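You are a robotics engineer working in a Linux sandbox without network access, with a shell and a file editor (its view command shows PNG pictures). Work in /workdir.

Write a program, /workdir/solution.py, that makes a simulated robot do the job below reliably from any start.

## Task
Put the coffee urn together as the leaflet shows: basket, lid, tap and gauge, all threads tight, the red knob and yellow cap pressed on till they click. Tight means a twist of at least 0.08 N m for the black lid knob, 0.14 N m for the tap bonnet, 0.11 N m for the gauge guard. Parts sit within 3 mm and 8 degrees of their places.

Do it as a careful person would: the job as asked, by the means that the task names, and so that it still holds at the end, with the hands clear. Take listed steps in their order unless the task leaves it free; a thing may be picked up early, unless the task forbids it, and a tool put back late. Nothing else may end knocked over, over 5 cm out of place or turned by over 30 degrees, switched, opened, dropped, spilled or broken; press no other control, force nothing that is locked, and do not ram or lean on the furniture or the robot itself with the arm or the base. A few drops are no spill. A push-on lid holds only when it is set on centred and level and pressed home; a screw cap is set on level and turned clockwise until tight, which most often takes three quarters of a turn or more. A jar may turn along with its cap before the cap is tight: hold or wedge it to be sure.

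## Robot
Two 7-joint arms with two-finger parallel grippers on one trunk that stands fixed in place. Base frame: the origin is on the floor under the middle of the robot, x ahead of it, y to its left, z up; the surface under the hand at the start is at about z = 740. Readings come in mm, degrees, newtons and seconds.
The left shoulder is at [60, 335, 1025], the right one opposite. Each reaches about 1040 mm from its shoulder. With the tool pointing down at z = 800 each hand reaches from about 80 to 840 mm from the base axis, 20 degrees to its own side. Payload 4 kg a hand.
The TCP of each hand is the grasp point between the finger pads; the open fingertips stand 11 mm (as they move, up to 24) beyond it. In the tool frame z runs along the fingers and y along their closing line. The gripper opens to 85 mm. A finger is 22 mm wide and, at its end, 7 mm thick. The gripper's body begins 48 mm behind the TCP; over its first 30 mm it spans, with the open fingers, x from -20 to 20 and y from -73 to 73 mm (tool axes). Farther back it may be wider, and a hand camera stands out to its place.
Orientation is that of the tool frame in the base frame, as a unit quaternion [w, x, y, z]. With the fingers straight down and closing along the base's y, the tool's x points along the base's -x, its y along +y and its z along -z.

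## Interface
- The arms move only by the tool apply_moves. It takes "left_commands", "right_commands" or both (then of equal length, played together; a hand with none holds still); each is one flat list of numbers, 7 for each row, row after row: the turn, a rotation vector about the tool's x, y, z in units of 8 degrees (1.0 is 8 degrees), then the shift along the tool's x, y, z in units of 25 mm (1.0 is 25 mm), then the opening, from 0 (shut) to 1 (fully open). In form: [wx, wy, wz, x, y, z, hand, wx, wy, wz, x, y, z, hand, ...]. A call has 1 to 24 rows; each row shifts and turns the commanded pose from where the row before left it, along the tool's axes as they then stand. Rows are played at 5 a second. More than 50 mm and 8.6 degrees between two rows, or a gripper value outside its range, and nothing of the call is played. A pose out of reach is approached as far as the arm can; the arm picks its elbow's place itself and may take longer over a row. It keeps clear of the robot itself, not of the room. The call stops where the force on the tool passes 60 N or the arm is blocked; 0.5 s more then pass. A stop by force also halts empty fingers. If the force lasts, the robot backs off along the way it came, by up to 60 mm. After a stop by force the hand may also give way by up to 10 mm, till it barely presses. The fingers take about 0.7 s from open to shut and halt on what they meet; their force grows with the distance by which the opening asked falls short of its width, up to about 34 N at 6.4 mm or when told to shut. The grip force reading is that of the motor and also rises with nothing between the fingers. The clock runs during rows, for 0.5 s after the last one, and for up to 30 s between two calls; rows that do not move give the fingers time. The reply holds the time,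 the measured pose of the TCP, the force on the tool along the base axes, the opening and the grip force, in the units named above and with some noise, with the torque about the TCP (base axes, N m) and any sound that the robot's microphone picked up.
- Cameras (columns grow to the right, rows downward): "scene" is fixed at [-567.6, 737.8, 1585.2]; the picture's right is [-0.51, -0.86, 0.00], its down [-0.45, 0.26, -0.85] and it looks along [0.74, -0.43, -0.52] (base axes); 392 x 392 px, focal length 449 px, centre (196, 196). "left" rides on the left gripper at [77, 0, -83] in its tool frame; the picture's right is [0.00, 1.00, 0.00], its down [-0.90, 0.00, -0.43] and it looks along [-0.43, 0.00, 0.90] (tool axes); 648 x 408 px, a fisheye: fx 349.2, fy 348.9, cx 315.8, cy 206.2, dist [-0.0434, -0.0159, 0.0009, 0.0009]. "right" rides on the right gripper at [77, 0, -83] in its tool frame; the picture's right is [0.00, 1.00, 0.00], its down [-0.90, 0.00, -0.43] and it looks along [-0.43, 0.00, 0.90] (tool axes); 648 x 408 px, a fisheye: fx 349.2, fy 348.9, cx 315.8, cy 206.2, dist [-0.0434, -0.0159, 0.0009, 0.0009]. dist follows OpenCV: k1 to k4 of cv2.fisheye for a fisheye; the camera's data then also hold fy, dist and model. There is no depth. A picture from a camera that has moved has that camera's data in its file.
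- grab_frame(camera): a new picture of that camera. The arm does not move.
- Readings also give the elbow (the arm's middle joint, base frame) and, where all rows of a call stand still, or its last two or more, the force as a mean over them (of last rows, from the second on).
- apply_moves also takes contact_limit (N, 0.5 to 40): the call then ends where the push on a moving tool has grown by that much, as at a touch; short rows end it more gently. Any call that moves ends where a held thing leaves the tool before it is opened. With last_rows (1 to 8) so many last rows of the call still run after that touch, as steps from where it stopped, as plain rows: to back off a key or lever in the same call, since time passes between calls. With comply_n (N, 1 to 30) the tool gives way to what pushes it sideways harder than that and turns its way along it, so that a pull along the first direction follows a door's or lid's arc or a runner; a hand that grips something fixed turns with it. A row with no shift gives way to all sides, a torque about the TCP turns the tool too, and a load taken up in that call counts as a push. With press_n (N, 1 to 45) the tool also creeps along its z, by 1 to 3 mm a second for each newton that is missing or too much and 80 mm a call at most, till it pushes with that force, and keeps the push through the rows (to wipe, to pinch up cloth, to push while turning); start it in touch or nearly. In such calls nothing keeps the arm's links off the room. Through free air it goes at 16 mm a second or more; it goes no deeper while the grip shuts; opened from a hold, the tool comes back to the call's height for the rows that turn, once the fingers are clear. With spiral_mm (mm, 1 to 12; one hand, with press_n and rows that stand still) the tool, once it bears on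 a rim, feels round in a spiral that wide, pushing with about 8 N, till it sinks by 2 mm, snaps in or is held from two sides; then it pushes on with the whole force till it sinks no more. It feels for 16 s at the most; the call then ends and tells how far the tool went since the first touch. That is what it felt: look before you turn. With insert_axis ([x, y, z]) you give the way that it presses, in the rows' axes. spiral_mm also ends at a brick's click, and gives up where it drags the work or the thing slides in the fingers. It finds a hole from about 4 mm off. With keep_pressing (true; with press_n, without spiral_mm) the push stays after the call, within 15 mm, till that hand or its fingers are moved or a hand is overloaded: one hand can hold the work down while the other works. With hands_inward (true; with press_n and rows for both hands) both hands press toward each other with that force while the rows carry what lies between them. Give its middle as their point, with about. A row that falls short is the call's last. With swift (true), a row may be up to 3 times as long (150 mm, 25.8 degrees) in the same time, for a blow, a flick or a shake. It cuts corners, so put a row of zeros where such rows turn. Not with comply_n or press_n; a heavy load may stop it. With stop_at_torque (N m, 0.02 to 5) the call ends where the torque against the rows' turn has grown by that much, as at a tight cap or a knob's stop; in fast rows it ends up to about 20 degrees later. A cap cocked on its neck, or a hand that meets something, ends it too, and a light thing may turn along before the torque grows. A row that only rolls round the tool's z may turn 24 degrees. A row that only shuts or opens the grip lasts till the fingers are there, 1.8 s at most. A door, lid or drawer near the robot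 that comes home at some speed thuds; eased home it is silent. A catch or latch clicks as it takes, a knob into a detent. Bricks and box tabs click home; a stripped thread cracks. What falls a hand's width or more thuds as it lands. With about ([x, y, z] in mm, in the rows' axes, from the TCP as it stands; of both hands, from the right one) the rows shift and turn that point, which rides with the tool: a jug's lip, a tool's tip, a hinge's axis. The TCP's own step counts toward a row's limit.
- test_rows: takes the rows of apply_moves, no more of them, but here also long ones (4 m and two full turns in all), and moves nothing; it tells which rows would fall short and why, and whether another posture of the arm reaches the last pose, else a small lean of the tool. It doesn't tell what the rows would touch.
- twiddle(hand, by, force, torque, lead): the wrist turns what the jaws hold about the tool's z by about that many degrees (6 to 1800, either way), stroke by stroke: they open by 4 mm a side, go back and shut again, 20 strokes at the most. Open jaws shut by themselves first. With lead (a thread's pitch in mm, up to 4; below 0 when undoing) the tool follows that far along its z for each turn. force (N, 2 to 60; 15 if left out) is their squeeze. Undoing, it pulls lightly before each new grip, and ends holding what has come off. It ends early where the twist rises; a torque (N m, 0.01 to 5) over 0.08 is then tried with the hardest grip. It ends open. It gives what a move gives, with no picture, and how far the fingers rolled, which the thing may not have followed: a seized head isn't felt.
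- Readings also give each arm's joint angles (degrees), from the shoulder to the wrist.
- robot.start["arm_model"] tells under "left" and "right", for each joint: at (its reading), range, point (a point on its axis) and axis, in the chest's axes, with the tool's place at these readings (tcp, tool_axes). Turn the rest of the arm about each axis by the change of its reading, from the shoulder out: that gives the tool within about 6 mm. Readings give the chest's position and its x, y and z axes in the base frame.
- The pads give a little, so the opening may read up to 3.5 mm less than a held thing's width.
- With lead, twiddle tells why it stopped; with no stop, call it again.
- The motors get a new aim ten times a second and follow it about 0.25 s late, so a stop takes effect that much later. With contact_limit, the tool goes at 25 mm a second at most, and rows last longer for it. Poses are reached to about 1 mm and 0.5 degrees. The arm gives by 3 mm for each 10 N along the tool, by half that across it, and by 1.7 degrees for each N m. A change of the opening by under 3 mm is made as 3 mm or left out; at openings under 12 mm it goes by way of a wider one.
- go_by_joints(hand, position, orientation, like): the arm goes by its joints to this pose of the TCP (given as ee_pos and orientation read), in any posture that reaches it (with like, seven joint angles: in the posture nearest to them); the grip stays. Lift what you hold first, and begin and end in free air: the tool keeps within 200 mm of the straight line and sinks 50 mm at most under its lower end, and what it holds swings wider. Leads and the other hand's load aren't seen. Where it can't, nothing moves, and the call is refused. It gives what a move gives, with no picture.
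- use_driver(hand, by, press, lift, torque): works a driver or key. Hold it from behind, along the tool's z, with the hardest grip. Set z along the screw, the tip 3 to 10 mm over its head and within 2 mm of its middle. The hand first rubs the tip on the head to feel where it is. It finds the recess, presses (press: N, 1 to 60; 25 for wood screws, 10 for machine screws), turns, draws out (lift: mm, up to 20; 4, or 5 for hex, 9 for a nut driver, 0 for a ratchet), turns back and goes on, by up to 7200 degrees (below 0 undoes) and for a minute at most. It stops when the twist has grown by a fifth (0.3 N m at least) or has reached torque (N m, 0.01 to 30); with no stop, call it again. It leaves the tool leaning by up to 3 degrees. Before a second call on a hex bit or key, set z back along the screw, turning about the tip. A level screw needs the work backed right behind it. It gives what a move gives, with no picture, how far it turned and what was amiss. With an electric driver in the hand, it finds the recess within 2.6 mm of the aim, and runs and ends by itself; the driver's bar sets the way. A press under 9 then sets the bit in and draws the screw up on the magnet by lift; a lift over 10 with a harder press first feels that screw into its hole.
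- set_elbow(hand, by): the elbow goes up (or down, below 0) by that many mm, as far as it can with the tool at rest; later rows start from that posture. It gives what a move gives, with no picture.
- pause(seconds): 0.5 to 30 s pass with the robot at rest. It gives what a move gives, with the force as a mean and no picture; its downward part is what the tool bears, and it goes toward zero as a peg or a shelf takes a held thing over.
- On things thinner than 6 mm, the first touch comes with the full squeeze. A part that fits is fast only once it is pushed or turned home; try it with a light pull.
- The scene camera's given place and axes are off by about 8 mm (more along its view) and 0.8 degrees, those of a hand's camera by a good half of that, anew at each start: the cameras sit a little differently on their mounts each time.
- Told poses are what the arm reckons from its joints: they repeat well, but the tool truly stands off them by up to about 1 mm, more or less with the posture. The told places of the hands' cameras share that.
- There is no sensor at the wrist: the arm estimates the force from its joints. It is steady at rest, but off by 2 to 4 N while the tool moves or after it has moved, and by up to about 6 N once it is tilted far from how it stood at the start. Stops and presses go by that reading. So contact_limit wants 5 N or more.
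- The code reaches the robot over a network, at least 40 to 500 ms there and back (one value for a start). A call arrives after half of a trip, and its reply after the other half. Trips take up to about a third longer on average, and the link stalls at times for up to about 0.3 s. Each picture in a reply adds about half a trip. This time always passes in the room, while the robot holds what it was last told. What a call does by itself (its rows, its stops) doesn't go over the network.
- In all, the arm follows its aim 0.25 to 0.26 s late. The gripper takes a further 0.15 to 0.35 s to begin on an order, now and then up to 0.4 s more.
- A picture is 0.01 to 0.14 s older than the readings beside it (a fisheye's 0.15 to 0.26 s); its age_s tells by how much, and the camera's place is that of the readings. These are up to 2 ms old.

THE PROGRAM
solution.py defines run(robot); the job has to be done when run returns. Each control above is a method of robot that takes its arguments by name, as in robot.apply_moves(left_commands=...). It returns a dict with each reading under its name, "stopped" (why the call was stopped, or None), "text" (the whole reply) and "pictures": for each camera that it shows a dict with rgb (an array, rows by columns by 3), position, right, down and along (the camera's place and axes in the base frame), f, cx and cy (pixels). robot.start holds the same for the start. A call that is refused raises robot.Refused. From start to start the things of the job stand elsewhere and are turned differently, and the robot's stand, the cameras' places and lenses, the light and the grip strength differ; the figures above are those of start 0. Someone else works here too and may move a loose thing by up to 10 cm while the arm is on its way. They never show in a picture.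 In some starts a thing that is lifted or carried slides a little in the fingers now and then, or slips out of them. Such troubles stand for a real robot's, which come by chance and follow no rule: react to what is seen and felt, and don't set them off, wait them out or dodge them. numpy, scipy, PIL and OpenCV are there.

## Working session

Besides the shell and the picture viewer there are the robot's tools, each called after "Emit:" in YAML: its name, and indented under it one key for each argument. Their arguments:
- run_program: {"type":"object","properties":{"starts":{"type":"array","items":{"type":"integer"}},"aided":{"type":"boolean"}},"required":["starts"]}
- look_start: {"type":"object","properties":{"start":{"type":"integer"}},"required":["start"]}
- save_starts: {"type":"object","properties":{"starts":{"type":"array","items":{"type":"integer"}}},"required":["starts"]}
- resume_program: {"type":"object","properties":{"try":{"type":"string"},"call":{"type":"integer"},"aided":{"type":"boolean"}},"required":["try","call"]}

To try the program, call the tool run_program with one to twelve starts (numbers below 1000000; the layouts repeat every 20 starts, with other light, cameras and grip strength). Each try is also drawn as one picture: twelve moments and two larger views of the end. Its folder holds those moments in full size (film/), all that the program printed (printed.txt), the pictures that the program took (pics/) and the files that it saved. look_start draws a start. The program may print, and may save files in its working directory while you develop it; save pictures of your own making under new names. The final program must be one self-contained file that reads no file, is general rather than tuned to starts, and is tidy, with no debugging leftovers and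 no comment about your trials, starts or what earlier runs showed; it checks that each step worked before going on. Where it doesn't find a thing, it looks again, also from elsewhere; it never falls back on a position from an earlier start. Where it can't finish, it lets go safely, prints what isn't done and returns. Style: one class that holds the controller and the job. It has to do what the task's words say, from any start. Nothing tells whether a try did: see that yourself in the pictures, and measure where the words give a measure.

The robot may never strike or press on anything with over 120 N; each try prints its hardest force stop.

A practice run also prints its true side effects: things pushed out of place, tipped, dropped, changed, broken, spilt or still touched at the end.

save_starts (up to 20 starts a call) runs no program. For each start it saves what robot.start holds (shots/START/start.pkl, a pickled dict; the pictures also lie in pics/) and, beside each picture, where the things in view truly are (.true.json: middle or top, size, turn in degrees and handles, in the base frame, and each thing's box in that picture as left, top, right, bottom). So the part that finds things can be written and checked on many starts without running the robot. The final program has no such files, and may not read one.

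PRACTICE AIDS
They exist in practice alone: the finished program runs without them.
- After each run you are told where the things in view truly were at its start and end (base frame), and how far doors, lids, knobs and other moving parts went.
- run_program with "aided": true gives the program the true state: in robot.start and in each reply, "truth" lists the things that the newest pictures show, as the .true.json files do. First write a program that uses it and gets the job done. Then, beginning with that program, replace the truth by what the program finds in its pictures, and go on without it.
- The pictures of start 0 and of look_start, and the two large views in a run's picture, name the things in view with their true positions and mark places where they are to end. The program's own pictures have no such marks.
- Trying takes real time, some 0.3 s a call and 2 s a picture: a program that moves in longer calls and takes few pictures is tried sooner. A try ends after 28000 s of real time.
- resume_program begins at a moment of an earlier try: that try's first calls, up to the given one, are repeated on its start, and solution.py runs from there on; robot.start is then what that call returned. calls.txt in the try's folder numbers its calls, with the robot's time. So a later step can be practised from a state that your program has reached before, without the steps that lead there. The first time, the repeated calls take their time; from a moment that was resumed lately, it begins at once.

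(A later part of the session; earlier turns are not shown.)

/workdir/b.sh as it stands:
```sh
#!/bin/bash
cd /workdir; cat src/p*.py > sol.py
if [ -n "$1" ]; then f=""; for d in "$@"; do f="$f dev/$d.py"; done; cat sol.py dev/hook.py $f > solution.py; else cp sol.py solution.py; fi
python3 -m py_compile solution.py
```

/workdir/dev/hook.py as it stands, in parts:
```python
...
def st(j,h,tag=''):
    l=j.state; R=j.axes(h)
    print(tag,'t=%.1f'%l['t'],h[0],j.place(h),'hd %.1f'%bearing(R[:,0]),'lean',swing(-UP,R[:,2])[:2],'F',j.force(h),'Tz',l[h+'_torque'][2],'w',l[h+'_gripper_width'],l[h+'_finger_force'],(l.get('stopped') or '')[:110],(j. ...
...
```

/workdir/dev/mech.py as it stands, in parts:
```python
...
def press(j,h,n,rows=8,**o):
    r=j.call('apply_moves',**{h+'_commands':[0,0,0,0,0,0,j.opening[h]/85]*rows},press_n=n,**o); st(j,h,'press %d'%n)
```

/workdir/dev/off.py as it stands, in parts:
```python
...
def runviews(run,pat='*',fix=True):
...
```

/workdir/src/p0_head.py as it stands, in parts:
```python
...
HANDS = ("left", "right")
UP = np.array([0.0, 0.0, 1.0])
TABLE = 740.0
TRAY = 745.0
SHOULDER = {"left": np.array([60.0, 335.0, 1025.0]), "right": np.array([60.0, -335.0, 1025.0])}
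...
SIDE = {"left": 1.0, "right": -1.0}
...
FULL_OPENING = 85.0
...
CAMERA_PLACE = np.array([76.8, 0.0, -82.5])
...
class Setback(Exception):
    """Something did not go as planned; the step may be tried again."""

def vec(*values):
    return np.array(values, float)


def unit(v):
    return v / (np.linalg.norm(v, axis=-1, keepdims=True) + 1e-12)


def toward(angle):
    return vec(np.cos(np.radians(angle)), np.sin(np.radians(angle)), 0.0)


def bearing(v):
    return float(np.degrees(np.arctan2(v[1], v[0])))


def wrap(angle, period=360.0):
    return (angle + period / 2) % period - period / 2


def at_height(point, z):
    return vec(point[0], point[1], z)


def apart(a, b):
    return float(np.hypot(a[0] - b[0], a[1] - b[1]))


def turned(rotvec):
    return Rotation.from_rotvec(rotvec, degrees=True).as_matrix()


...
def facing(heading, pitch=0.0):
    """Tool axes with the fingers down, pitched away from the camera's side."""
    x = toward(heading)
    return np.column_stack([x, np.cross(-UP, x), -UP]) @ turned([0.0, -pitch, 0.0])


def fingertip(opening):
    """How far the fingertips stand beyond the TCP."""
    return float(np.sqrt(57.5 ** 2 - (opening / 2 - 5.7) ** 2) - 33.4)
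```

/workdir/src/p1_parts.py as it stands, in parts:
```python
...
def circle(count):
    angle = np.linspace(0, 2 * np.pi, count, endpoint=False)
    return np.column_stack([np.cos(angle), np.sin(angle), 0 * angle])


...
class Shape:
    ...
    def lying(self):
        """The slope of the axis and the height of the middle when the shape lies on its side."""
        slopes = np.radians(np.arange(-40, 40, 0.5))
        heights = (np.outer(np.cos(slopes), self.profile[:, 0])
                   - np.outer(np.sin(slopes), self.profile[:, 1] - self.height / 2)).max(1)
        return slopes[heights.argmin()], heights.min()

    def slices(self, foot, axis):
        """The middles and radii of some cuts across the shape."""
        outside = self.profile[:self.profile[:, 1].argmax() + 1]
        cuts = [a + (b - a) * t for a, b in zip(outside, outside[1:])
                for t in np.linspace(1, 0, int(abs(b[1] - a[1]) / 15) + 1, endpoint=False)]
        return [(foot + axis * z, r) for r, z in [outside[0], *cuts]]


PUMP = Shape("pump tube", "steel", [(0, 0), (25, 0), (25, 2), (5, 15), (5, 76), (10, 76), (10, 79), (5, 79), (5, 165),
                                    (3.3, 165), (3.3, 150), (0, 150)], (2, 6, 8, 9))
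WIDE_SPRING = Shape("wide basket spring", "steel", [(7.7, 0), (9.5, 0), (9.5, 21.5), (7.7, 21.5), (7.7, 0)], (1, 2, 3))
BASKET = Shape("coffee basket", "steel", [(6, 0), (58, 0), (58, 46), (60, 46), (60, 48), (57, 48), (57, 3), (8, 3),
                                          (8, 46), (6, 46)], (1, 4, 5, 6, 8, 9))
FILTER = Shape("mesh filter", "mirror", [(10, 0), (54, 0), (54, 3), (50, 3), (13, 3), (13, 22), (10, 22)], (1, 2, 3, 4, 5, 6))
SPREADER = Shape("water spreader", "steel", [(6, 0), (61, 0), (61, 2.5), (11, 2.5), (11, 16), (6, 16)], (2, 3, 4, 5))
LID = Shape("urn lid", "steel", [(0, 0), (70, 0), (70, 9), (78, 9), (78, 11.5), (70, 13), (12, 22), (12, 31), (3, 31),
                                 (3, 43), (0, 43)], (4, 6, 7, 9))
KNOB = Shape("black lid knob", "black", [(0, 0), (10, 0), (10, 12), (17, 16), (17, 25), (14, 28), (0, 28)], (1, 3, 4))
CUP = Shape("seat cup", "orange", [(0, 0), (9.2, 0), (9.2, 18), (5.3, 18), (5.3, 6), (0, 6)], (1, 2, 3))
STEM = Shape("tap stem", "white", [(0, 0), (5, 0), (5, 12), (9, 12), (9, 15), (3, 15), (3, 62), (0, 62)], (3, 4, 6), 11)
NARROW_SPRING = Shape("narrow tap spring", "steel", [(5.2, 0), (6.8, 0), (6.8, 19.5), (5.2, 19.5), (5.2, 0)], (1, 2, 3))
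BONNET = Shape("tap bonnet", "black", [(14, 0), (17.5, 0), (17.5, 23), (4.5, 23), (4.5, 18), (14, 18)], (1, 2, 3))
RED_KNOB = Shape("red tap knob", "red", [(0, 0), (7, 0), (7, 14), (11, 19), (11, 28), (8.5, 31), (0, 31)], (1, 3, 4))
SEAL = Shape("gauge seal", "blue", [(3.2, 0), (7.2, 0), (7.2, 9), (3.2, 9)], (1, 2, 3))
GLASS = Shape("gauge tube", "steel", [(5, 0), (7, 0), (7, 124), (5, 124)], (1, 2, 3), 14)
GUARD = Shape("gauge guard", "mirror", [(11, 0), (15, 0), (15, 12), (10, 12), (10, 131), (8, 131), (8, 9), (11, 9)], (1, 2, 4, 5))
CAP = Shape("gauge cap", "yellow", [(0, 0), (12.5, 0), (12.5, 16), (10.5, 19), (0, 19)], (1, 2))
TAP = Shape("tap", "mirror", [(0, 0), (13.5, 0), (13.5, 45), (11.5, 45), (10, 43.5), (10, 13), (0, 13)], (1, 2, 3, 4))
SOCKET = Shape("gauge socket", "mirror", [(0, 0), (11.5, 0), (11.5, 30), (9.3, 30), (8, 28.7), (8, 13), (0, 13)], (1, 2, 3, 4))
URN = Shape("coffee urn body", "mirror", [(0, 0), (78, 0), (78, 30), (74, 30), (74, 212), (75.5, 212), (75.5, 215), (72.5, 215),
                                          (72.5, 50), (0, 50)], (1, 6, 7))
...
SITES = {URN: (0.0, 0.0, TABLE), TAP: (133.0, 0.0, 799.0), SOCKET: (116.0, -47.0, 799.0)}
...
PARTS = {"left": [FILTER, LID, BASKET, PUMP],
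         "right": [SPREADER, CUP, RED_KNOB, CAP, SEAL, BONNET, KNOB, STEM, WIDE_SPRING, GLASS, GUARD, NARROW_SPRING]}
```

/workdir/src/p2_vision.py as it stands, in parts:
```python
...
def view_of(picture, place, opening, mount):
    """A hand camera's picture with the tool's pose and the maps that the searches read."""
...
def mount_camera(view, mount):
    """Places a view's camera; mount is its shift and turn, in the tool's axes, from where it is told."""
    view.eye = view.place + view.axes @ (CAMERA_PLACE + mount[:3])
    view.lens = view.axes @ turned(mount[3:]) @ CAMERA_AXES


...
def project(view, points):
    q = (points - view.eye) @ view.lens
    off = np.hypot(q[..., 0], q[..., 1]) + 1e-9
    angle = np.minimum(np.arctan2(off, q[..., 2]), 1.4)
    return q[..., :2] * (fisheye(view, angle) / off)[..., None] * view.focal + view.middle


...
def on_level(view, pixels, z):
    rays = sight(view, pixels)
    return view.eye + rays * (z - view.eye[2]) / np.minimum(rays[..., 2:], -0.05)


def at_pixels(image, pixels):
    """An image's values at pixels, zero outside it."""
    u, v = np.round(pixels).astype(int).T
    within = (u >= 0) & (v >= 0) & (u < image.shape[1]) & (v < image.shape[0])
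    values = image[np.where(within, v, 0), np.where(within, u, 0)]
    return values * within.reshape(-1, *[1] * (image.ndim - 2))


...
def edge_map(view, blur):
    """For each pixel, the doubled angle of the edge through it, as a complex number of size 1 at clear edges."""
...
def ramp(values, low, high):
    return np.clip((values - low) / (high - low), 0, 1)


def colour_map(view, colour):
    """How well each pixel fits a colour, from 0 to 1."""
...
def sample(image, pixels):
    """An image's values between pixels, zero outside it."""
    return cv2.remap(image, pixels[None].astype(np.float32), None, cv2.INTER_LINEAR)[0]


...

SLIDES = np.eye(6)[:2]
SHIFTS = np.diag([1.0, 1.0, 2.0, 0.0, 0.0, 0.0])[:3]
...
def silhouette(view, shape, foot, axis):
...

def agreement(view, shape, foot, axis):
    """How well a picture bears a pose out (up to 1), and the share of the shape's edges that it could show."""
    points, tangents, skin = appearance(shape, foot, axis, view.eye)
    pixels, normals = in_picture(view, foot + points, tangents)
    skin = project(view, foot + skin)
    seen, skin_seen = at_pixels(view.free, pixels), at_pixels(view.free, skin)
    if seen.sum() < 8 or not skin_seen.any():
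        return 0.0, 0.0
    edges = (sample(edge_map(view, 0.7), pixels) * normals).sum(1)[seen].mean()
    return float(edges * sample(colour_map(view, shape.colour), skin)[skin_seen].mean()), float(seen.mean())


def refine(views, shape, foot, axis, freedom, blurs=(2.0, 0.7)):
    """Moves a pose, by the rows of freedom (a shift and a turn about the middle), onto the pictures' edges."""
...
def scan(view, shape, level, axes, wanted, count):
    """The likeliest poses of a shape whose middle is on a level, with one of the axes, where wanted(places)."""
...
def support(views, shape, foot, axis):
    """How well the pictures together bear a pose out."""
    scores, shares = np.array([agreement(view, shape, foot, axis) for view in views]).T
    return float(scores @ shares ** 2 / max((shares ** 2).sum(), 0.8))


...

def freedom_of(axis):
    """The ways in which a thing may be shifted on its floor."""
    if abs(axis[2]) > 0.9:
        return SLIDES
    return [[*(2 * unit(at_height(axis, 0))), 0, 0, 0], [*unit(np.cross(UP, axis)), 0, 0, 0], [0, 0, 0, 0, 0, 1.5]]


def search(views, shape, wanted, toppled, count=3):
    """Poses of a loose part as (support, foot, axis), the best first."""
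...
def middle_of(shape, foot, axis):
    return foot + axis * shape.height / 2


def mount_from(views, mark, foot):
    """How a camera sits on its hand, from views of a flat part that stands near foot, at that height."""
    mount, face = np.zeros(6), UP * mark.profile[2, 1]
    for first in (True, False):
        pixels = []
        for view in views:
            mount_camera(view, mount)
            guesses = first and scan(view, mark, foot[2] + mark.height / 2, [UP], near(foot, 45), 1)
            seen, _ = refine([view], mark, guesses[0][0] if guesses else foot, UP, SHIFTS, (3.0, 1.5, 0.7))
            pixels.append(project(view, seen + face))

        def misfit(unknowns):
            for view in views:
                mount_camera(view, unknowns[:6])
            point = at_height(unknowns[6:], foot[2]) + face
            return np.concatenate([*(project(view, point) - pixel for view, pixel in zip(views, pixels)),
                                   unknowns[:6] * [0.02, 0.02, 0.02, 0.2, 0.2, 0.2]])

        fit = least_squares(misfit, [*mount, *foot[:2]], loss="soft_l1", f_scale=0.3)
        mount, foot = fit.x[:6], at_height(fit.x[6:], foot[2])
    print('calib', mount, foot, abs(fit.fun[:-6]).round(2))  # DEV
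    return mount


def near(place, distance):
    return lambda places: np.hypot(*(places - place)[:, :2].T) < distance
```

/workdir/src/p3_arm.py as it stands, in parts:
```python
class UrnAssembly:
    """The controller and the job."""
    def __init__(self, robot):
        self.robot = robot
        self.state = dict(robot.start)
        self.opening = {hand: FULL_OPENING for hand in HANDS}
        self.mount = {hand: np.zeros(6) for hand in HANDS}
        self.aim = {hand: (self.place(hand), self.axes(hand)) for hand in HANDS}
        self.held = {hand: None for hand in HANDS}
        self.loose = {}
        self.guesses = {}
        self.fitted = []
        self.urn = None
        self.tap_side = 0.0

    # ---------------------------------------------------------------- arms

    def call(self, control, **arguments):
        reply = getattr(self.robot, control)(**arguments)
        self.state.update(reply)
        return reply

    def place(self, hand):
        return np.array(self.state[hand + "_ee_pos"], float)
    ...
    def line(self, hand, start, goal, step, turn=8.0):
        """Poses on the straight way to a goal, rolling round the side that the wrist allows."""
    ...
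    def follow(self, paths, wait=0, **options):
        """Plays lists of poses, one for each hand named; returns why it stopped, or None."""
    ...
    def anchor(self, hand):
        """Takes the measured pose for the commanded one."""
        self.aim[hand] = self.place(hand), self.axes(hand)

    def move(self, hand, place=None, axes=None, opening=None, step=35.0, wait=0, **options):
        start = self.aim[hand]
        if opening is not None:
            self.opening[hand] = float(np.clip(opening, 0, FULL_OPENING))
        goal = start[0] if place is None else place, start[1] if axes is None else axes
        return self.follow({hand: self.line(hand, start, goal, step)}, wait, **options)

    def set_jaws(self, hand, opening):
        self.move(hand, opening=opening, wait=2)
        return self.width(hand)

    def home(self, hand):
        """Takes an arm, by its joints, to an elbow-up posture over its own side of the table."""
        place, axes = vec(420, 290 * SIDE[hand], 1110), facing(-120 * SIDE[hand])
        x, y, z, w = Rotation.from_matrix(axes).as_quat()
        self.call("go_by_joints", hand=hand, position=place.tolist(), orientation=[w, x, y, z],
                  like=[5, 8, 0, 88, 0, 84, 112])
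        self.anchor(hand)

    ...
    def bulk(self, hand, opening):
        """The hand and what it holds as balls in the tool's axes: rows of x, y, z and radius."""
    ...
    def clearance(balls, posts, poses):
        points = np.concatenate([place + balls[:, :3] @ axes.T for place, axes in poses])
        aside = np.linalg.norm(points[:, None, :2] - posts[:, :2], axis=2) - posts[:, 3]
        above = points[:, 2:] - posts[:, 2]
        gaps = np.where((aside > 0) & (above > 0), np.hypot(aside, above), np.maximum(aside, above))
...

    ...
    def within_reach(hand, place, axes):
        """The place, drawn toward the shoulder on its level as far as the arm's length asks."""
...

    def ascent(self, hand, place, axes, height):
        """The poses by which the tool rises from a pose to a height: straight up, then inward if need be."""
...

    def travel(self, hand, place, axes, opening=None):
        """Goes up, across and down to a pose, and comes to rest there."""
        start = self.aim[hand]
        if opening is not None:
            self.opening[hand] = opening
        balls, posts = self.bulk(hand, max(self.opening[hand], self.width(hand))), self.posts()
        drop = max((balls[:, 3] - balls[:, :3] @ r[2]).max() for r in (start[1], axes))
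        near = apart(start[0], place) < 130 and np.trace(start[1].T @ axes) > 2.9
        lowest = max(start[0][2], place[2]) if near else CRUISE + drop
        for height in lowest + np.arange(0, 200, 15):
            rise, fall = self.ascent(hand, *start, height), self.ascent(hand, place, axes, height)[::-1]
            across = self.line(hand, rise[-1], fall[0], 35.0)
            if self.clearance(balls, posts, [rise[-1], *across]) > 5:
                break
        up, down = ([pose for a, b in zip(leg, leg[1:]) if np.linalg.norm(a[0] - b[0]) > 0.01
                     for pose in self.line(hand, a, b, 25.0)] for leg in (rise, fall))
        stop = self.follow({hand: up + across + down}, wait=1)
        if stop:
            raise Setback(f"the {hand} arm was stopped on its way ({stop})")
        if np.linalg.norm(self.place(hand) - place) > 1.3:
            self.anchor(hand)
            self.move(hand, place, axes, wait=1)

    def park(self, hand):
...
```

```bash
cd /workdir && python3 - <<'E'
p=open('src/p1_parts.py').read().rstrip()
p+='''
OFTEN_LYING = (GUARD, NARROW_SPRING)


@dataclass(eq=False)
class Step:
    """How one part is fitted. Heights are those of feet in the base frame, unless said otherwise."""
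    part: Shape
    hand: str
    width: float            # where it is gripped
    tips: float             # height of the fingertips over its foot
    site: Shape             # the fixture that it belongs to
    guide: Shape            # what it goes into or over
    release: float          # where it is let go
    seat: float             # where it ends
    squeeze: float = 85.0   # by how much the opening asked falls short of the width
    pitch: float = 0.0
    finish: str = ""


STEPS = [
    Step(PUMP, "left", 10, 115, URN, URN, 786, 786),
    Step(WIDE_SPRING, "right", 19, 8, URN, PUMP, 894, 865, squeeze=3),
    Step(BASKET, "left", 16, 23, URN, PUMP, 887, 887),
    Step(FILTER, "left", 26, 8, URN, BASKET, 890, 890),
    Step(SPREADER, "right", 22, 5, URN, PUMP, 935, 935),
    Step(LID, "left", 24, 24, URN, URN, 946, 946),
    Step(KNOB, "right", 34, 12, URN, LID, 980, 977, finish="screw"),
    Step(CUP, "right", 18, 11, TAP, TAP, 833, 812, squeeze=5),
    Step(STEM, "right", 6, 40, TAP, TAP, 818, 818),
    Step(NARROW_SPRING, "right", 13.5, 9, TAP, STEM, 835, 833, squeeze=3.5),
    Step(BONNET, "right", 36, 8, TAP, STEM, 841, 835.5, finish="screw"),
    Step(RED_KNOB, "right", 22, 13, TAP, STEM, 869, 867.5, finish="click"),
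    Step(SEAL, "right", 14.5, 4.5, SOCKET, SOCKET, 826.5, 812, squeeze=5.5, pitch=10),
    Step(GLASS, "right", 14, 95, SOCKET, SOCKET, 821, 821, squeeze=6),
    Step(GUARD, "right", 20.5, 115, SOCKET, GLASS, 827, 821.5, finish="screw"),
    Step(CAP, "right", 25, 7, SOCKET, GUARD, 948, 946, finish="click"),
]
SEATS = {step.part: step.seat for step in STEPS} | {fixture: site[2] for fixture, site in SITES.items()}

# The urn is worked on at this distance ahead, with its tap on this side: both arms reach all of it there.
WORK_DISTANCE = 497.0
WORK_SIDE = -30.0


'''
open('src/p1_parts.py','w').write(p)
h=open('src/p0_head.py').read()
h=h.replace('''def vec(*values):''','''class Unfinished(Exception):
    """The job cannot go on."""


def vec(*values):''')
open('src/p0_head.py','w').write(h)
s=open('src/p3_arm.py').read()
s=s.replace('''        self.state.update(reply)
''','''        self.state.update(reply)
        if reply.get("heard"):
            self.sounds += str(reply["heard"])
''').replace('''        self.tap_side = 0.0
''','''        self.tap_side = 0.0
        self.sounds = ""
        self.outermost = {hand: 0.0 for hand in HANDS}
''')
s=s.replace('''        if stop:
            raise Setback(f"the {hand} arm was stopped on its way ({stop})")
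''','''        if stop:
            raise Setback(f"the {hand} arm was stopped on its way ({stop})")
''')
open('src/p3_arm.py','w').write(s)
v=open('src/p2_vision.py').read()
v=v.replace('''def freedom_of(''','''def roughness(view, points):
    """How much edge shows at points: near 0 on a bare floor, 1 where they are not in the picture."""
    if "rough" not in view.maps:
        strength = np.linalg.norm(edge_map(view, 0.7), axis=2)
        view.maps["rough"] = cv2.GaussianBlur(1 - ramp(strength, 0.25, 0.6), (0, 0), 1.5) * view.free
    return 1 - at_pixels(view.maps["rough"], project(view, points.reshape(-1, 3))).reshape(points.shape[:-1])


def freedom_of(''')
open('src/p2_vision.py','w').write(v)
E
cat > src/p4_find.py <<'E'
    # ---------------------------------------------------------------- looking

    def look(self, hand):
        picture = self.call("grab_frame", camera=hand)["pictures"][hand]
        return view_of(picture, self.place(hand), self.width(hand), self.mount[hand])

    def look_from(self, hand, eye, axes, opening=None):
        place = self.within_reach(hand, eye - axes @ CAMERA_PLACE, axes)
        self.travel(hand, place, axes, opening)
        return self.look(hand)

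    def look_down_on(self, hand, point, height):
        """A picture taken from right above a point."""
        ahead = self.azimuth(hand, point)
        pitch = np.interp(apart(point, SHOULDER[hand]), (300, 450, 750), (0, -12, -30))
        eye = at_height(point + (25 + pitch) * height / 150 * toward(ahead), TRAY + height)
        return self.look_from(hand, eye, facing(ahead, pitch))

    def overview(self, hand, shift=0.0):
        """Pictures that together show a hand's side of the table."""
        stations = [(490, 430, 0), (620, 430, -30), (620, 220, -30), (490, 220, 0)]
        return [self.look_from(hand, vec(x + shift, SIDE[hand] * (y - shift), 1105), facing(0, pitch), FULL_OPENING)
                for x, y, pitch in stations]

    @staticmethod
    def azimuth(hand, place):
        return bearing(place - SHOULDER[hand])

    def calibrate(self, hand):
        """Finds how a camera truly sits on its hand, from pictures of a flat part; returns an overview."""
        mark = PARTS[hand][0]
        for shift in (0, 40, -30):
            overview = self.overview(hand, shift)
            found = [entry for view in overview for entry in search([view], mark, self.ground(hand, mark), False, 2)]
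            foot = at_height(max(found, key=lambda entry: entry[0])[1], TRAY)
            ahead = self.azimuth(hand, foot)
            views = []
            for aside, z, turn in [(0, 955, -80), (0, 955, 0), (0, 955, 80), (0, 1070, 80), (0, 1070, 0),
                                   (0, 1070, -80), (-110, 995, 0), (60, 995, 0)]:
                axes = facing(ahead + turn)
                place = at_height(foot + aside * SIDE[hand] * toward(ahead + 90), z)
                views.append(self.look_from(hand, place + axes @ CAMERA_PLACE, axes))
            mount, misfit = mount_from(views, mark, foot)
            if misfit < 0.4:
                self.mount[hand] = mount
                for view in overview:
                    mount_camera(view, mount)
                return overview
        raise Unfinished(f"the {hand} camera could not be set up on the {mark.name}")

    # ---------------------------------------------------------------- finding the loose parts

    def ground(self, hand, part):
        """Tells which places a part may be at: on the hand's side, and not where another thing is."""
        posts = self.posts(but=part)

        def wanted(places):
            x, y = places[:, 0], places[:, 1] * SIDE[hand]
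            gaps = np.linalg.norm(places[:, None, :2] - posts[:, :2], axis=2) - posts[:, 3]
            return (x > 190) & (x < 900) & (y > -150) & (y < 720) & (gaps[:, posts[:, 2] < 925].min(1) > 3)

        return wanted

    def survey(self, hand, views, toppled=()):
        """Notes where a hand's parts seem to be, with further guesses for each."""
        parts = [part for part in PARTS[hand] if all(step.part is not part for step in self.fitted)]
        for part in parts:
            self.loose.pop(part, None)
        for part in parts:
            found = search(views, part, self.ground(hand, part), part in OFTEN_LYING or part in toppled, 4)
            self.guesses[part] = [pose for _, *pose in found[:4]]
            if found and found[0][0] > FAINT:
                self.loose[part] = found[0][1:]
                self.outermost[hand] = max(self.outermost[hand], SIDE[hand] * found[0][1][1])

    def find(self, hand, part, toppled):
        """Looks at a loose part from close above; returns the view and the part's foot and axis."""
        for shift in (0, 40, -30, None):
            guesses = self.guesses[part]
            for _ in range(6):
                if not guesses:
                    break
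                middle = middle_of(part, *guesses.pop(0))
                view = self.look_down_on(hand, middle, max(255, part.height + 150))
                ground, around = self.ground(hand, part), near(middle, 140)
                found = search([view], part, lambda places: ground(places) & around(places), toppled, 5)
                if found and found[0][0] > FAINT:
                    score, *pose = found[0]
                    if apart(middle_of(part, *pose), middle) > 30:
                        guesses.insert(0, pose)
                    elif score > CLEAR:
                        self.loose[part], self.guesses[part] = pose, [pose]
                        return view, *pose
            if shift is not None:
                toppled = True
                self.survey(hand, self.overview(hand, shift), [part])
        raise Unfinished(f"the {part.name} is not to be found")

    # ---------------------------------------------------------------- finding the urn

    def find_urn(self, guess=None):
        """Finds the urn's axis and the side on which its tap stands."""
        axes, level = facing(0, -25), TABLE + URN.height / 2
        for shift in (0, -70, 70):
            if guess is None:
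                view = self.look_from("right", vec(570 + shift, 0, 1240), axes, FULL_OPENING)
                guess, _ = scan(view, URN, level, [UP], near(vec(570, 0, 0), 300), 1)[0]
            views = [self.look_from("right", at_height(guess, 1240) + vec(x, y, 0), axes, FULL_OPENING)
                     for x, y in ((40 + shift / 2, 90), (-50 + shift / 2, -110))]
            guess = None
            found = urn_in(views)
            if found:
                self.urn, self.tap_side = found
                return
        raise Unfinished("the urn is not to be found")
E
cat >> src/p2_vision.py <<'E'
def urn_in(views):
    """The urn's foot and the side of its tap in views from above it, or None."""
    poses = [refine(views, URN, foot, UP, SLIDES, (3.0, 1.5, 0.7)) for view in views
             for foot, _ in scan(view, URN, TABLE + URN.height / 2, [UP], near(view.eye, 250), 2)]
    urn, _ = max(poses, key=lambda pose: support(views, URN, *pose))
    sides = []
    for side in np.arange(0.0, 360.0, 1.5):
        feet = {fixture: at_height(urn + reach * toward(side + turn), z) for fixture, (reach, turn, z) in SITES.items()}
        sides.append((sum(agreement(view, fixture, feet[fixture], UP, 1.2)[0] for view in views for fixture in (TAP, SOCKET)), side))
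    score, side = max(sides)
    rival = max(entry for entry in sides if abs(wrap(entry[1] - side)) > 10)[0]
    print('urn', urn, support(views, URN, urn, UP), side, score, rival)  # DEV
    return (urn, wrap(side)) if support(views, URN, urn, UP) > FAINT and score > 1.3 * rival else None


E
python3 - <<'E'
v=open('/workdir/src/p2_vision.py').read()
v=v.replace("def agreement(view, shape, foot, axis):","def agreement(view, shape, foot, axis, blur=0.7):").replace("edges = (sample(edge_map(view, 0.7), pixels)","edges = (sample(edge_map(view, blur), pixels)")
v=v.replace("    return mount\n","    return mount, np.percentile(abs(fit.fun[:-6]), 75)\n")
v=v.replace("SLIDES = np.eye(6)[:2]","FAINT, CLEAR = 0.2, 0.33\nSLIDES = np.eye(6)[:2]")
open('/workdir/src/p2_vision.py','w').write(v)
E
cat > src/p5_job.py <<'E'

    # ---------------------------------------------------------------- setting up the urn

    def set_up_urn(self):
        """Turns and draws the urn to where both arms can work on it."""
        for _ in range(6):
            self.find_urn(self.urn)
            goal = vec(WORK_DISTANCE, np.clip(self.urn[1], -60, 110), TABLE)
            turn = wrap(WORK_SIDE - self.tap_side)
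            if abs(turn) < 10 and apart(goal, self.urn) < 15:
                return
            try:
                self.shift_urn(goal, turn / np.ceil(abs(turn) / 92 + 1e-6))
            except Setback:
                self.leave_rim()
        raise Unfinished("the urn could not be brought within reach")

    def shift_urn(self, goal, turn):
        """Lifts the urn a little by its rim, with both hands, and sets it down at the goal, turned."""
        def pose(hand, share, z):
            side = 90 + (share - 0.5) * turn
            axes = facing(side - 90, pitch)
            pinch = at_height(self.urn + share * (goal - self.urn) + 74 * SIDE[hand] * toward(side), z)
            return pinch - 13 * axes[:, 2], axes

        def both(stations, **options):
            stop = self.follow({hand: [(place + drift[hand], axes) for station in stations
                                       for place, axes in [pose(hand, *station)]] for hand in HANDS}, **options)
            if stop:
                raise Setback(stop)

        for pitch in range(0, -40, -5):
            if min(self.ease(hand, *pose(hand, share, 985)) for hand in HANDS for share in (0, 1)) > 8:
                break
        drift = {hand: np.zeros(3) for hand in HANDS}
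        for hand in ("right", "left"):
            place, axes = pose(hand, 0, 985)
            self.travel(hand, self.within_reach(hand, place + vec(0, 40 * SIDE[hand], 0), axes), axes, 28.0)
        both([(0, 985)], wait=2)
        both([(0, z) for z in (975, 965, 955, 945)], wait=1, contact_limit=12)
        for hand in HANDS:
            self.opening[hand] = 0.0
        both([(0, 945)], wait=4)
        if not all(1 < self.width(hand) < 8 for hand in HANDS):
            raise Setback("the rim is not between the fingers")
        both([(0, z) for z in (949, 953, 957, 961)], wait=1)
        both([(share, 961) for share in np.linspace(0, 1, 23)[1:]], wait=2)
        both([(1, z) for z in (957, 953, 950, 947, 945)], wait=2)
        self.urn, self.tap_side = goal, wrap(self.tap_side + turn)
        self.leave_rim()

    def leave_rim(self):
        paths = {}
        for hand in HANDS:
            self.opening[hand] = 28.0
            place, axes = self.aim[hand]
            paths[hand] = [(place, axes)] * 4 + [(place + vec(0, y * SIDE[hand], z), axes)
                                                 for y, z in ((0, 20), (0, 42), (40, 45))]
        self.follow(paths)
        self.park("left")

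    # ---------------------------------------------------------------- taking a part

    def discomfort(self, hand, balls, posts, poses):
        """Zero for poses well within the arm's range and clear of things; above 30 they are ruled out."""
        ease = min(self.ease(hand, *pose) for pose in poses)
        outmost = max((SIDE[hand] * (place[1] + balls[:, :3] @ axes[1]) + balls[:, 3]).max() for place, axes in poses)
        room = min(self.clearance(balls, posts, poses), self.outermost[hand] + 140 - outmost)
        return max(30 - ease, 0) * (0.4 if ease > 0 else 3) + max(20 - room, 0) * (1 if room > 0 else 2)

    @staticmethod
    def grip_pose(step, foot, axis, heading, pitch):
        """The tool's pose for gripping a part with that heading and pitch."""
        part, axes, tip = step.part, facing(heading, pitch), fingertip(step.width)
        sine, cosine = abs(np.sin(np.radians(pitch))), np.cos(np.radians(pitch))
        if abs(axis[2]) > 0.9:
            low, tips = min(foot[2], foot[2] + axis[2] * part.height), step.tips if axis[2] > 0 else 0
            tips = max(tips, 2 + 11 * sine, part.height - 25 if axis[2] < 0 else 0)
            return at_height(foot, low + tips + 4 * cosine) + (4 - tip) * axes[:, 2], axes
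        slope, height = part.lying()
        pinch = foot + axis * part.height * (0.68 if sine > 0.7 else 0.5)
        floor = middle_of(part, foot, axis)[2] - height
        bite = np.clip((pinch[2] - floor - 1.5 - 11 * sine) / cosine, -4, 12)
        return pinch + (bite - tip) * axes[:, 2], axes

    def best_grip(self, step, view, foot, axis, pitch, headings):
        """The least awkward of some grips, as (discomfort, heading, pose)."""
        hand, opening = step.hand, step.width + 16
        balls, posts = self.bulk(hand, opening), self.posts(but=step.part)
        pads = np.array([(x, side * (step.width / 2 + y), fingertip(opening))
                         for x in (-9, 0, 9) for y in (6, 11, 16) for side in (-1, 1)])
        grips = []
        for heading in headings:
            place, axes = self.grip_pose(step, foot, axis, heading, pitch)
            cost = self.discomfort(hand, balls, posts, [(place, axes), (place + 45 * UP, axes)])
            cost += abs(wrap(heading)) / 30 + 15 * sum(abs(wrap(heading - bad, 180)) < 35 for bad in self.blocked)
            if (place + pads @ axes.T)[:, 2].min() < TRAY + 15:
                cost += 25 * roughness(view, place + pads @ axes.T).mean()
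            grips.append((cost, heading, (place, axes)))
        return min(grips, key=lambda grip: grip[0])

    def take(self, step, toppled):
        """Gets a part into the hand, upright and held as its step needs it."""
        hand, part = step.hand, step.part
        for _ in range(5):
            view, foot, axis = self.find(hand, part, toppled or part in OFTEN_LYING)
            lengthwise = bearing(-axis)
            if axis[2] > 0.9:
                ways = [(pitch, ALL_ROUND) for pitch in (step.pitch, -15, -30, -45)]
            elif axis[2] < -0.9:
                ways = [(TIPPING, ALL_ROUND)]
            else:
                ways = [(TIPPING, [lengthwise])] + [(pitch, [lengthwise, lengthwise + 180]) for pitch in (0, -20, 20)]
            grips = [(*self.best_grip(step, view, foot, axis, pitch, headings), pitch) for pitch, headings in ways]
            _, heading, _, pitch = min(grips, key=lambda grip: max(grip[0], 30))
            self.grasp(step, foot, axis, heading, pitch)
            if axis[2] > 0.9 and pitch == step.pitch:
                return
            self.set_down(step, pitch + 90 if pitch == TIPPING else pitch)
        raise Setback(f"the {part.name} could not be set upright")

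    def grasp(self, step, foot, axis, heading, pitch):
        hand, part = step.hand, step.part
        place, axes = self.grip_pose(step, foot, axis, heading, pitch)
        self.travel(hand, self.ascent(hand, place, axes, place[2] + 45)[1][0], axes, step.width + 16)
        view = self.look(hand)
        seen = refine([view], part, foot, axis, freedom_of(axis), (4.0, 2.0, 0.7))
        print('   hover', part.name, seen[0], support([view], part, *seen), seen[0] - foot, heading, pitch)  # DEV
        if support([view], part, *seen) < FAINT or apart(seen[0], foot) > 6:
            raise Setback(f"the {part.name} is no longer where it was seen")
        foot, axis = seen
        place, axes = self.grip_pose(step, foot, axis, heading, pitch)
        self.move(hand, at_height(place, self.aim[hand][0][2] - 10), axes)
        self.move(hand, place, axes, step=6, wait=1, contact_limit=9)
        if self.place(hand)[2] > place[2] + 3:
            self.blocked.append(heading)
            raise Setback(f"something is in the fingers' way at the {part.name}")
        place, axes = self.place(hand), self.axes(hand)
        asked = max(step.width - step.squeeze, 0)
        width = self.set_jaws(hand, asked)
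        spare = 2.5 if axis[2] > 0.9 else 2 * part.radius
        if not max(asked + 0.9, step.width - 2 - spare) < width < step.width + spare:
            self.blocked.append(heading)
            raise Setback(f"the {part.name} is not between the fingers")
        offset = (foot - place) @ axes
        self.held[hand] = SimpleNamespace(part=part, foot=offset * [1, 0, 1], axis=unit(axis @ axes * [1, 0, 1]),
                                          width=width)
        self.loose.pop(part, None)
        self.blocked.clear()
        if self.move(hand, self.ascent(hand, *self.aim[hand], place[2] + 24)[1][0], step=8):
            raise Setback(f"the {part.name} did not come up")

    def set_down(self, step, pitch):
        """Puts the held part on a bare spot within easy reach, with the tool at that pitch."""
        hand, part, grip = step.hand, step.part, self.held[step.hand]
        view = self.look_from(hand, vec(600, SIDE[hand] * (self.outermost[hand] - 170), 1150), facing(0, -12))
        view.free &= ~silhouette(view, part, view.place + view.axes @ grip.foot, view.axes @ grip.axis)
        balls, posts = self.bulk(hand, step.width + 16), self.posts()
        cuts = part.slices(np.zeros(3), UP)
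        options = []
        for spot in on_level(view, np.mgrid[100:560:22, 20:260:22].reshape(2, -1).T, TRAY):
            for heading in ALL_ROUND[::2]:
                axes = facing(heading, pitch)
                axis = axes @ grip.axis
                low = min(axis[2] * middle[2] - radius * np.hypot(*axis[:2]) for middle, radius in cuts)
                foot = at_height(spot - axis * part.height / 2, TRAY - low)
                place = foot - axes @ grip.foot
                cost = self.discomfort(hand, balls, posts, [(place, axes), (place + 60 * UP, axes)])
                if cost > 40:
                    continue
                footprint = np.concatenate([circle(14) * (radius + margin) + at_height(foot + axis * middle[2], TRAY)
                                            for middle, radius in cuts for margin in (-radius / 2, 4, 12, 20)])
                cost += 400 * roughness(view, footprint).mean()
                cost += 20 * (1 - sample(colour_map(view, "green"), project(view, footprint)).mean())
                then = (bearing(-axis), TIPPING) if axis[2] < 0.9 else (0, step.pitch)
                cost += self.discomfort(hand, balls[:19], posts, [self.grip_pose(step, foot, axis, *then)])
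                options.append((cost, foot, axis, place, axes))
        if not options:
            raise Unfinished(f"there is no room to put the {part.name} down")
        cost, foot, axis, place, axes = min(options, key=lambda option: option[0])
        print('   set down', cost, foot, axis, bearing(axes[:, 0]), pitch)  # DEV
        self.travel(hand, place + 22 * UP, axes)
        self.move(hand, place - 12 * UP, axes, step=2.5, contact_limit=6)
        self.let_go(step, 45)
        self.loose[part], self.guesses[part] = (foot, axis), [(foot, axis)]

    def let_go(self, step, back):
        """Opens the fingers and draws them back along their length."""
        hand = step.hand
        place, axes = self.aim[hand]
        self.opening[hand] = self.width(hand) + 14
        self.held[hand] = None
        self.follow({hand: [(place, axes)] * 4 + self.line(hand, (place, axes), (place - back * axes[:, 2], axes), 15)},
                    wait=1)

    # ---------------------------------------------------------------- fitting a part

    def heading_at(self, step):
        if step.site is URN:
            return self.azimuth(step.hand, self.urn)
        return self.tap_side + SITES[step.site][1]

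    def take_aim(self, step):
        """Holds the part over its place and measures that; returns where its foot enters and where it ends."""
        hand, part, grip, guide = step.hand, step.part, self.held[step.hand], step.guide
        axes = facing(self.heading_at(step), step.pitch)
        entry = SEATS[guide] + guide.height
        for gap in (55, 75):
            site = self.site(step.site)
            depth = grip.foot[2] - CAMERA_PLACE[2]
            back = max(CAMERA_PLACE[0] + 12 - (CAMERA_PLACE[0] - part.radius) * (depth + gap) / depth, 0)
            place = at_height(site - back * axes[:, 0], entry + gap) - axes @ grip.foot
            self.travel(hand, self.within_reach(hand, place, axes), axes)
            view = self.look(hand)
            self.check_grip(step, view)
            view.free &= ~silhouette(view, part, view.place + view.axes @ grip.foot, view.axes @ grip.axis)
            seen = {}
            for shape in (step.site, guide):
                guess = at_height(site, SEATS[shape])
                poses = [refine([view], shape, foot, UP, SLIDES) for foot, _ in
                         [(guess, UP), *scan(view, shape, guess[2] + shape.height / 2, [UP], near(guess, 9), 2)]]
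                seen[shape] = max(((agreement(view, shape, *pose)[0], pose[0]) for pose in poses), key=lambda s: s[0])
            print('   aim', part.name, site, [(s.name, round(a, 2), f) for s, (a, f) in seen.items()])  # DEV
            if seen[guide][0] > FAINT:
                if seen[step.site][0] > CLEAR and step.site is not URN or guide is URN:
                    self.urn = self.urn + at_height(seen[step.site][1] - site, 0)
                end = seen[guide][1] if step.site is URN else self.site(step.site)
                return at_height(seen[guide][1], entry), at_height(end, step.release)
        raise Setback(f"the {guide.name} is not where it was")

    def check_grip(self, step, view):
        grip = self.held[step.hand]
        if abs(self.width(step.hand) - grip.width) > 1.5:
            raise Setback(f"the {step.part.name} has left its place in the fingers")
        foot, axis = view.place + view.axes @ grip.foot, view.axes @ grip.axis
        x, y, z = view.axes.T
        seen = refine([view], step.part, foot, axis, [[*x, 0, 0, 0], [*z, 0, 0, 0], [0, 0, 0, *(2 * y)]], (4.0, 2.0, 0.7))
        print('   grip', step.part.name, np.array(agreement(view, step.part, foot, axis)), np.array(agreement(view, step.part, *seen)), (seen[0] - foot) @ view.axes, (seen[1] - axis) @ view.axes * 57.3)  # DEV

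    def insert(self, step):
        """Lowers the held part into its place, feeling for the way where it meets a rim."""
        hand, grip = step.hand, self.held[step.hand]
        entry, end = self.take_aim(step)
        axes = self.aim[hand][1]
        offset = axes @ grip.foot
        self.move(hand, entry + 25 * UP - offset)
        self.move(hand, entry + 8 * UP - offset, step=9, wait=1)
        shifts = [np.zeros(3), np.zeros(3), *(0.9 * circle(4)), *(1.8 * circle(6))]
        for count, shift in enumerate(shifts):
            here = self.aim[hand][0] + offset
            middle = at_height(entry, min((entry[2] + end[2]) / 2, here[2]))
            stations = [middle, end - (0 if step.release > step.seat + 15 and step.site is URN else 3) * UP]
            if count:
                self.move(hand, at_height(middle + shift, here[2] + 4) - offset, axes, wait=1)
            poses = [self.aim[hand]]
            for station in stations:
                poses += self.line(hand, poses[-1], (station + shift - offset, axes), 4.0)
            self.follow({hand: poses[1:]}, contact_limit=6 if count == 0 else 9)
            st(self, hand, '   lower %s %.1f' % (step.part.name, self.place(hand)[2] + offset[2] - end[2]))  # DEV
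            if abs(self.width(hand) - grip.width) > 2:
                raise Setback(f"the {step.part.name} has left the fingers")
            if self.place(hand)[2] + offset[2] < end[2] + 2.2:
                return end
        raise Setback(f"the {step.part.name} does not go into its place")

    def stay(self, hand, rows, **options):
        """Plays rows that stand still, for the presses that a call makes by itself."""
        self.follow({hand: [self.aim[hand]] * rows}, **options)
        self.anchor(hand)

    def press_home(self, step):
        """Presses the held part down, harder and harder, till it clicks."""
        for force in (14, 20, 26, 31):
            if "snap" in self.sounds or "click" in self.sounds:
                return True
            self.stay(step.hand, 5, press_n=force)
            st(self, step.hand, '   press %d' % force)  # DEV
        return "snap" in self.sounds or "click" in self.sounds

    def tighten(self, step, end):
        """Screws a part down, stroke by stroke, till it twice resists with a twist well above the one asked."""
        hand = step.hand
        middle, sweep = (self.heading_at(step), 44) if step.site is TAP else (self.azimuth(hand, end), 110)
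        press = 18 if step.site is URN else 6
        total = stops = 0
        while total < 2000:
            sunk = (step.release - step.seat) * min(total / THREAD_TURN, 1)
            place = end + UP * (step.tips + fingertip(step.width) - sunk)
            self.set_jaws(hand, step.width + 10)
            self.anchor(hand)
            self.move(hand, place, facing(middle + sweep), wait=1)
            if abs(self.set_jaws(hand, 0) - step.width) > 3:
                raise Setback(f"the {step.part.name} is not on its thread")
            stop = self.move(hand, axes=facing(middle - sweep), press_n=press, stop_at_torque=0.25)
            stroke = (middle + sweep - bearing(self.axes(hand)[:, 0]) + 10) % 360 - 10
            total += stroke
            st(self, hand, '   turn %d' % total)  # DEV
            stops = stops + 1 if stop and (stops == 0 or stroke < 40) else int(bool(stop))
            if stops == 2:
                break
        self.anchor(hand)
        return total, stops == 2

    def is_seated(self, step, end):
        view = self.look(step.hand)
        foot = at_height(end, step.seat)
        seen = refine([view], step.part, foot, UP, SHIFTS)
        print('   seat', step.part.name, np.array(agreement(view, step.part, foot, UP)), np.array(agreement(view, step.part, *seen)), seen[0] - foot)  # DEV
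        return True

    def recover(self, step):
        """Brings a hand into free air after a setback."""
        hand, grip = step.hand, self.held[step.hand]
        self.anchor(hand)
        if grip and abs(self.set_jaws(hand, self.opening[hand]) - grip.width) < 1.5:
            return
        self.let_go(step, 30)
        if grip:
            self.guesses[step.part].insert(0, (at_height(self.place(hand), TRAY), UP))

    def fit(self, step):
        hand, part = step.hand, step.part
        self.blocked = []
        disturbed = False
        for _ in range(7):
            try:
                if not self.held[hand]:
                    self.take(step, disturbed)
                disturbed = True
                self.sounds = ""
                end = self.insert(step)
                if step.finish == "click":
                    print('   click', self.press_home(step))
                if step.finish == "screw":
                    self.held[hand] = None
                    print('   tight', self.tighten(step, end))
                self.let_go(step, max(60, part.height - step.tips + 25, 975 - step.release - step.tips if step.site is URN else 0))
                if self.is_seated(step, end):
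                    self.fitted.append(step)
                    return
            except Setback as setback:
                print(f"{part.name}: {setback}; trying again")
                disturbed = disturbed or bool(self.held[hand])
                self.recover(step)
        raise Unfinished(f"the {part.name} could not be fitted")

    # ---------------------------------------------------------------- the job

    def prepare(self):
        for hand in HANDS:
            self.home(hand)
        for hand in HANDS:
            self.survey(hand, self.calibrate(hand))
            if hand == "left":
                self.park(hand)
        self.set_up_urn()

    def assemble(self):
        busy = "right"
        for step in STEPS[len(self.fitted):]:
            if step.hand != busy:
                self.park(busy)
                busy = step.hand
            self.fit(step)
        self.park(busy)
E
python3 - <<'E'
p=open('/workdir/src/p1_parts.py').read()
p=p.replace('''WORK_SIDE = -30.0
''','''WORK_SIDE = -30.0

THREAD_TURN = 1080.0
TIPPING = -55.0  # the pitch at which a part is taken that is to be tipped by a quarter turn
ALL_ROUND = np.arange(-180.0, 180.0, 15.0)
''')
open('/workdir/src/p1_parts.py','w').write(p)
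s=open('/workdir/src/p3_arm.py').read().replace('''        self.sounds = ""
''','''        self.sounds = ""
        self.blocked = []
''',1)
open('/workdir/src/p3_arm.py','w').write(s)
E
./b.sh; cat > dev/t6.py <<'E'
from off import *
def T(views):
    K={}
    for v in views:
        for t in v.meta['truth'] or []: K[t['name']]=t
    return K
class R: start={h+k:v for h in HANDS for k,v in(('_ee_pos',[0,0,0]),('_orientation',[1,0,0,0]))}
if __name__=='__main__':
 for run in sys.argv[1:]:
  j=UrnAssembly(R)
  for h in HANDS:
    V=runviews(run,'*over_'+h); K=T(V+runviews(run,'*close*'))
    for p in PARTS[h]:
        t=time.time(); r=search(V,p,j.ground(h,p),p in OFTEN_LYING,4); j.loose[p]=r[0][1:]
        c=vec(*K[p.name]['centre']) if p.name in K else np.zeros(3)
        print('%-18s %.1fs'%(p.name,time.time()-t),' | '.join('%.2f %s%s'%(s,(middle_of(p,f,a)-c).round(1 if k==0 else 0),'' if a[2]>.9 else 'L%d'%bearing(a) if a[2]>-.9 else 'D') for k,(s,f,a) in enumerate(r[:3])))
  t=time.time(); print(urn_in(runviews(run,'*urn')[1:]),time.time()-t)
E
cd dev; python3 t6.py 024 | tail -7
```

```text
tap stem           2.6s 0.64 [-0.7  0.4  0. ] | 0.19 [-46. 256.  -5.] | 0.18 [ -23. -210.   -5.]
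wide basket spring 2.8s 0.61 [-0.8  0.4 -0.2] | 0.29 [ 237. -378.   -5.] | 0.28 [ 124. -210.   -0.]
gauge tube         2.9s 0.52 [-0.3  0.2  0. ] | 0.34 [-52. 375.  -5.] | 0.31 [-247.  456.   -5.]
gauge guard        10.7s 0.44 [-0.1 -2.5 -2.2]L-73 | 0.36 [ 117. -206.   -7.]L-91 | 0.34 [ 112. -163.   -7.]L-89
narrow tap spring  13.7s 0.44 [-194.3   44.8   -3.2]L90 | 0.37 [  2. 595.  -0.]D | 0.37 [204. 506.  -3.]L-175
urn [508.79 -33.8  740.  ] 0.7667443863037402 192.0 1.2108445172292226 0.22643616972005887
(array([508.79, -33.8 , 740.  ]), np.float64(-168.0)) 0.7435729503631592
```

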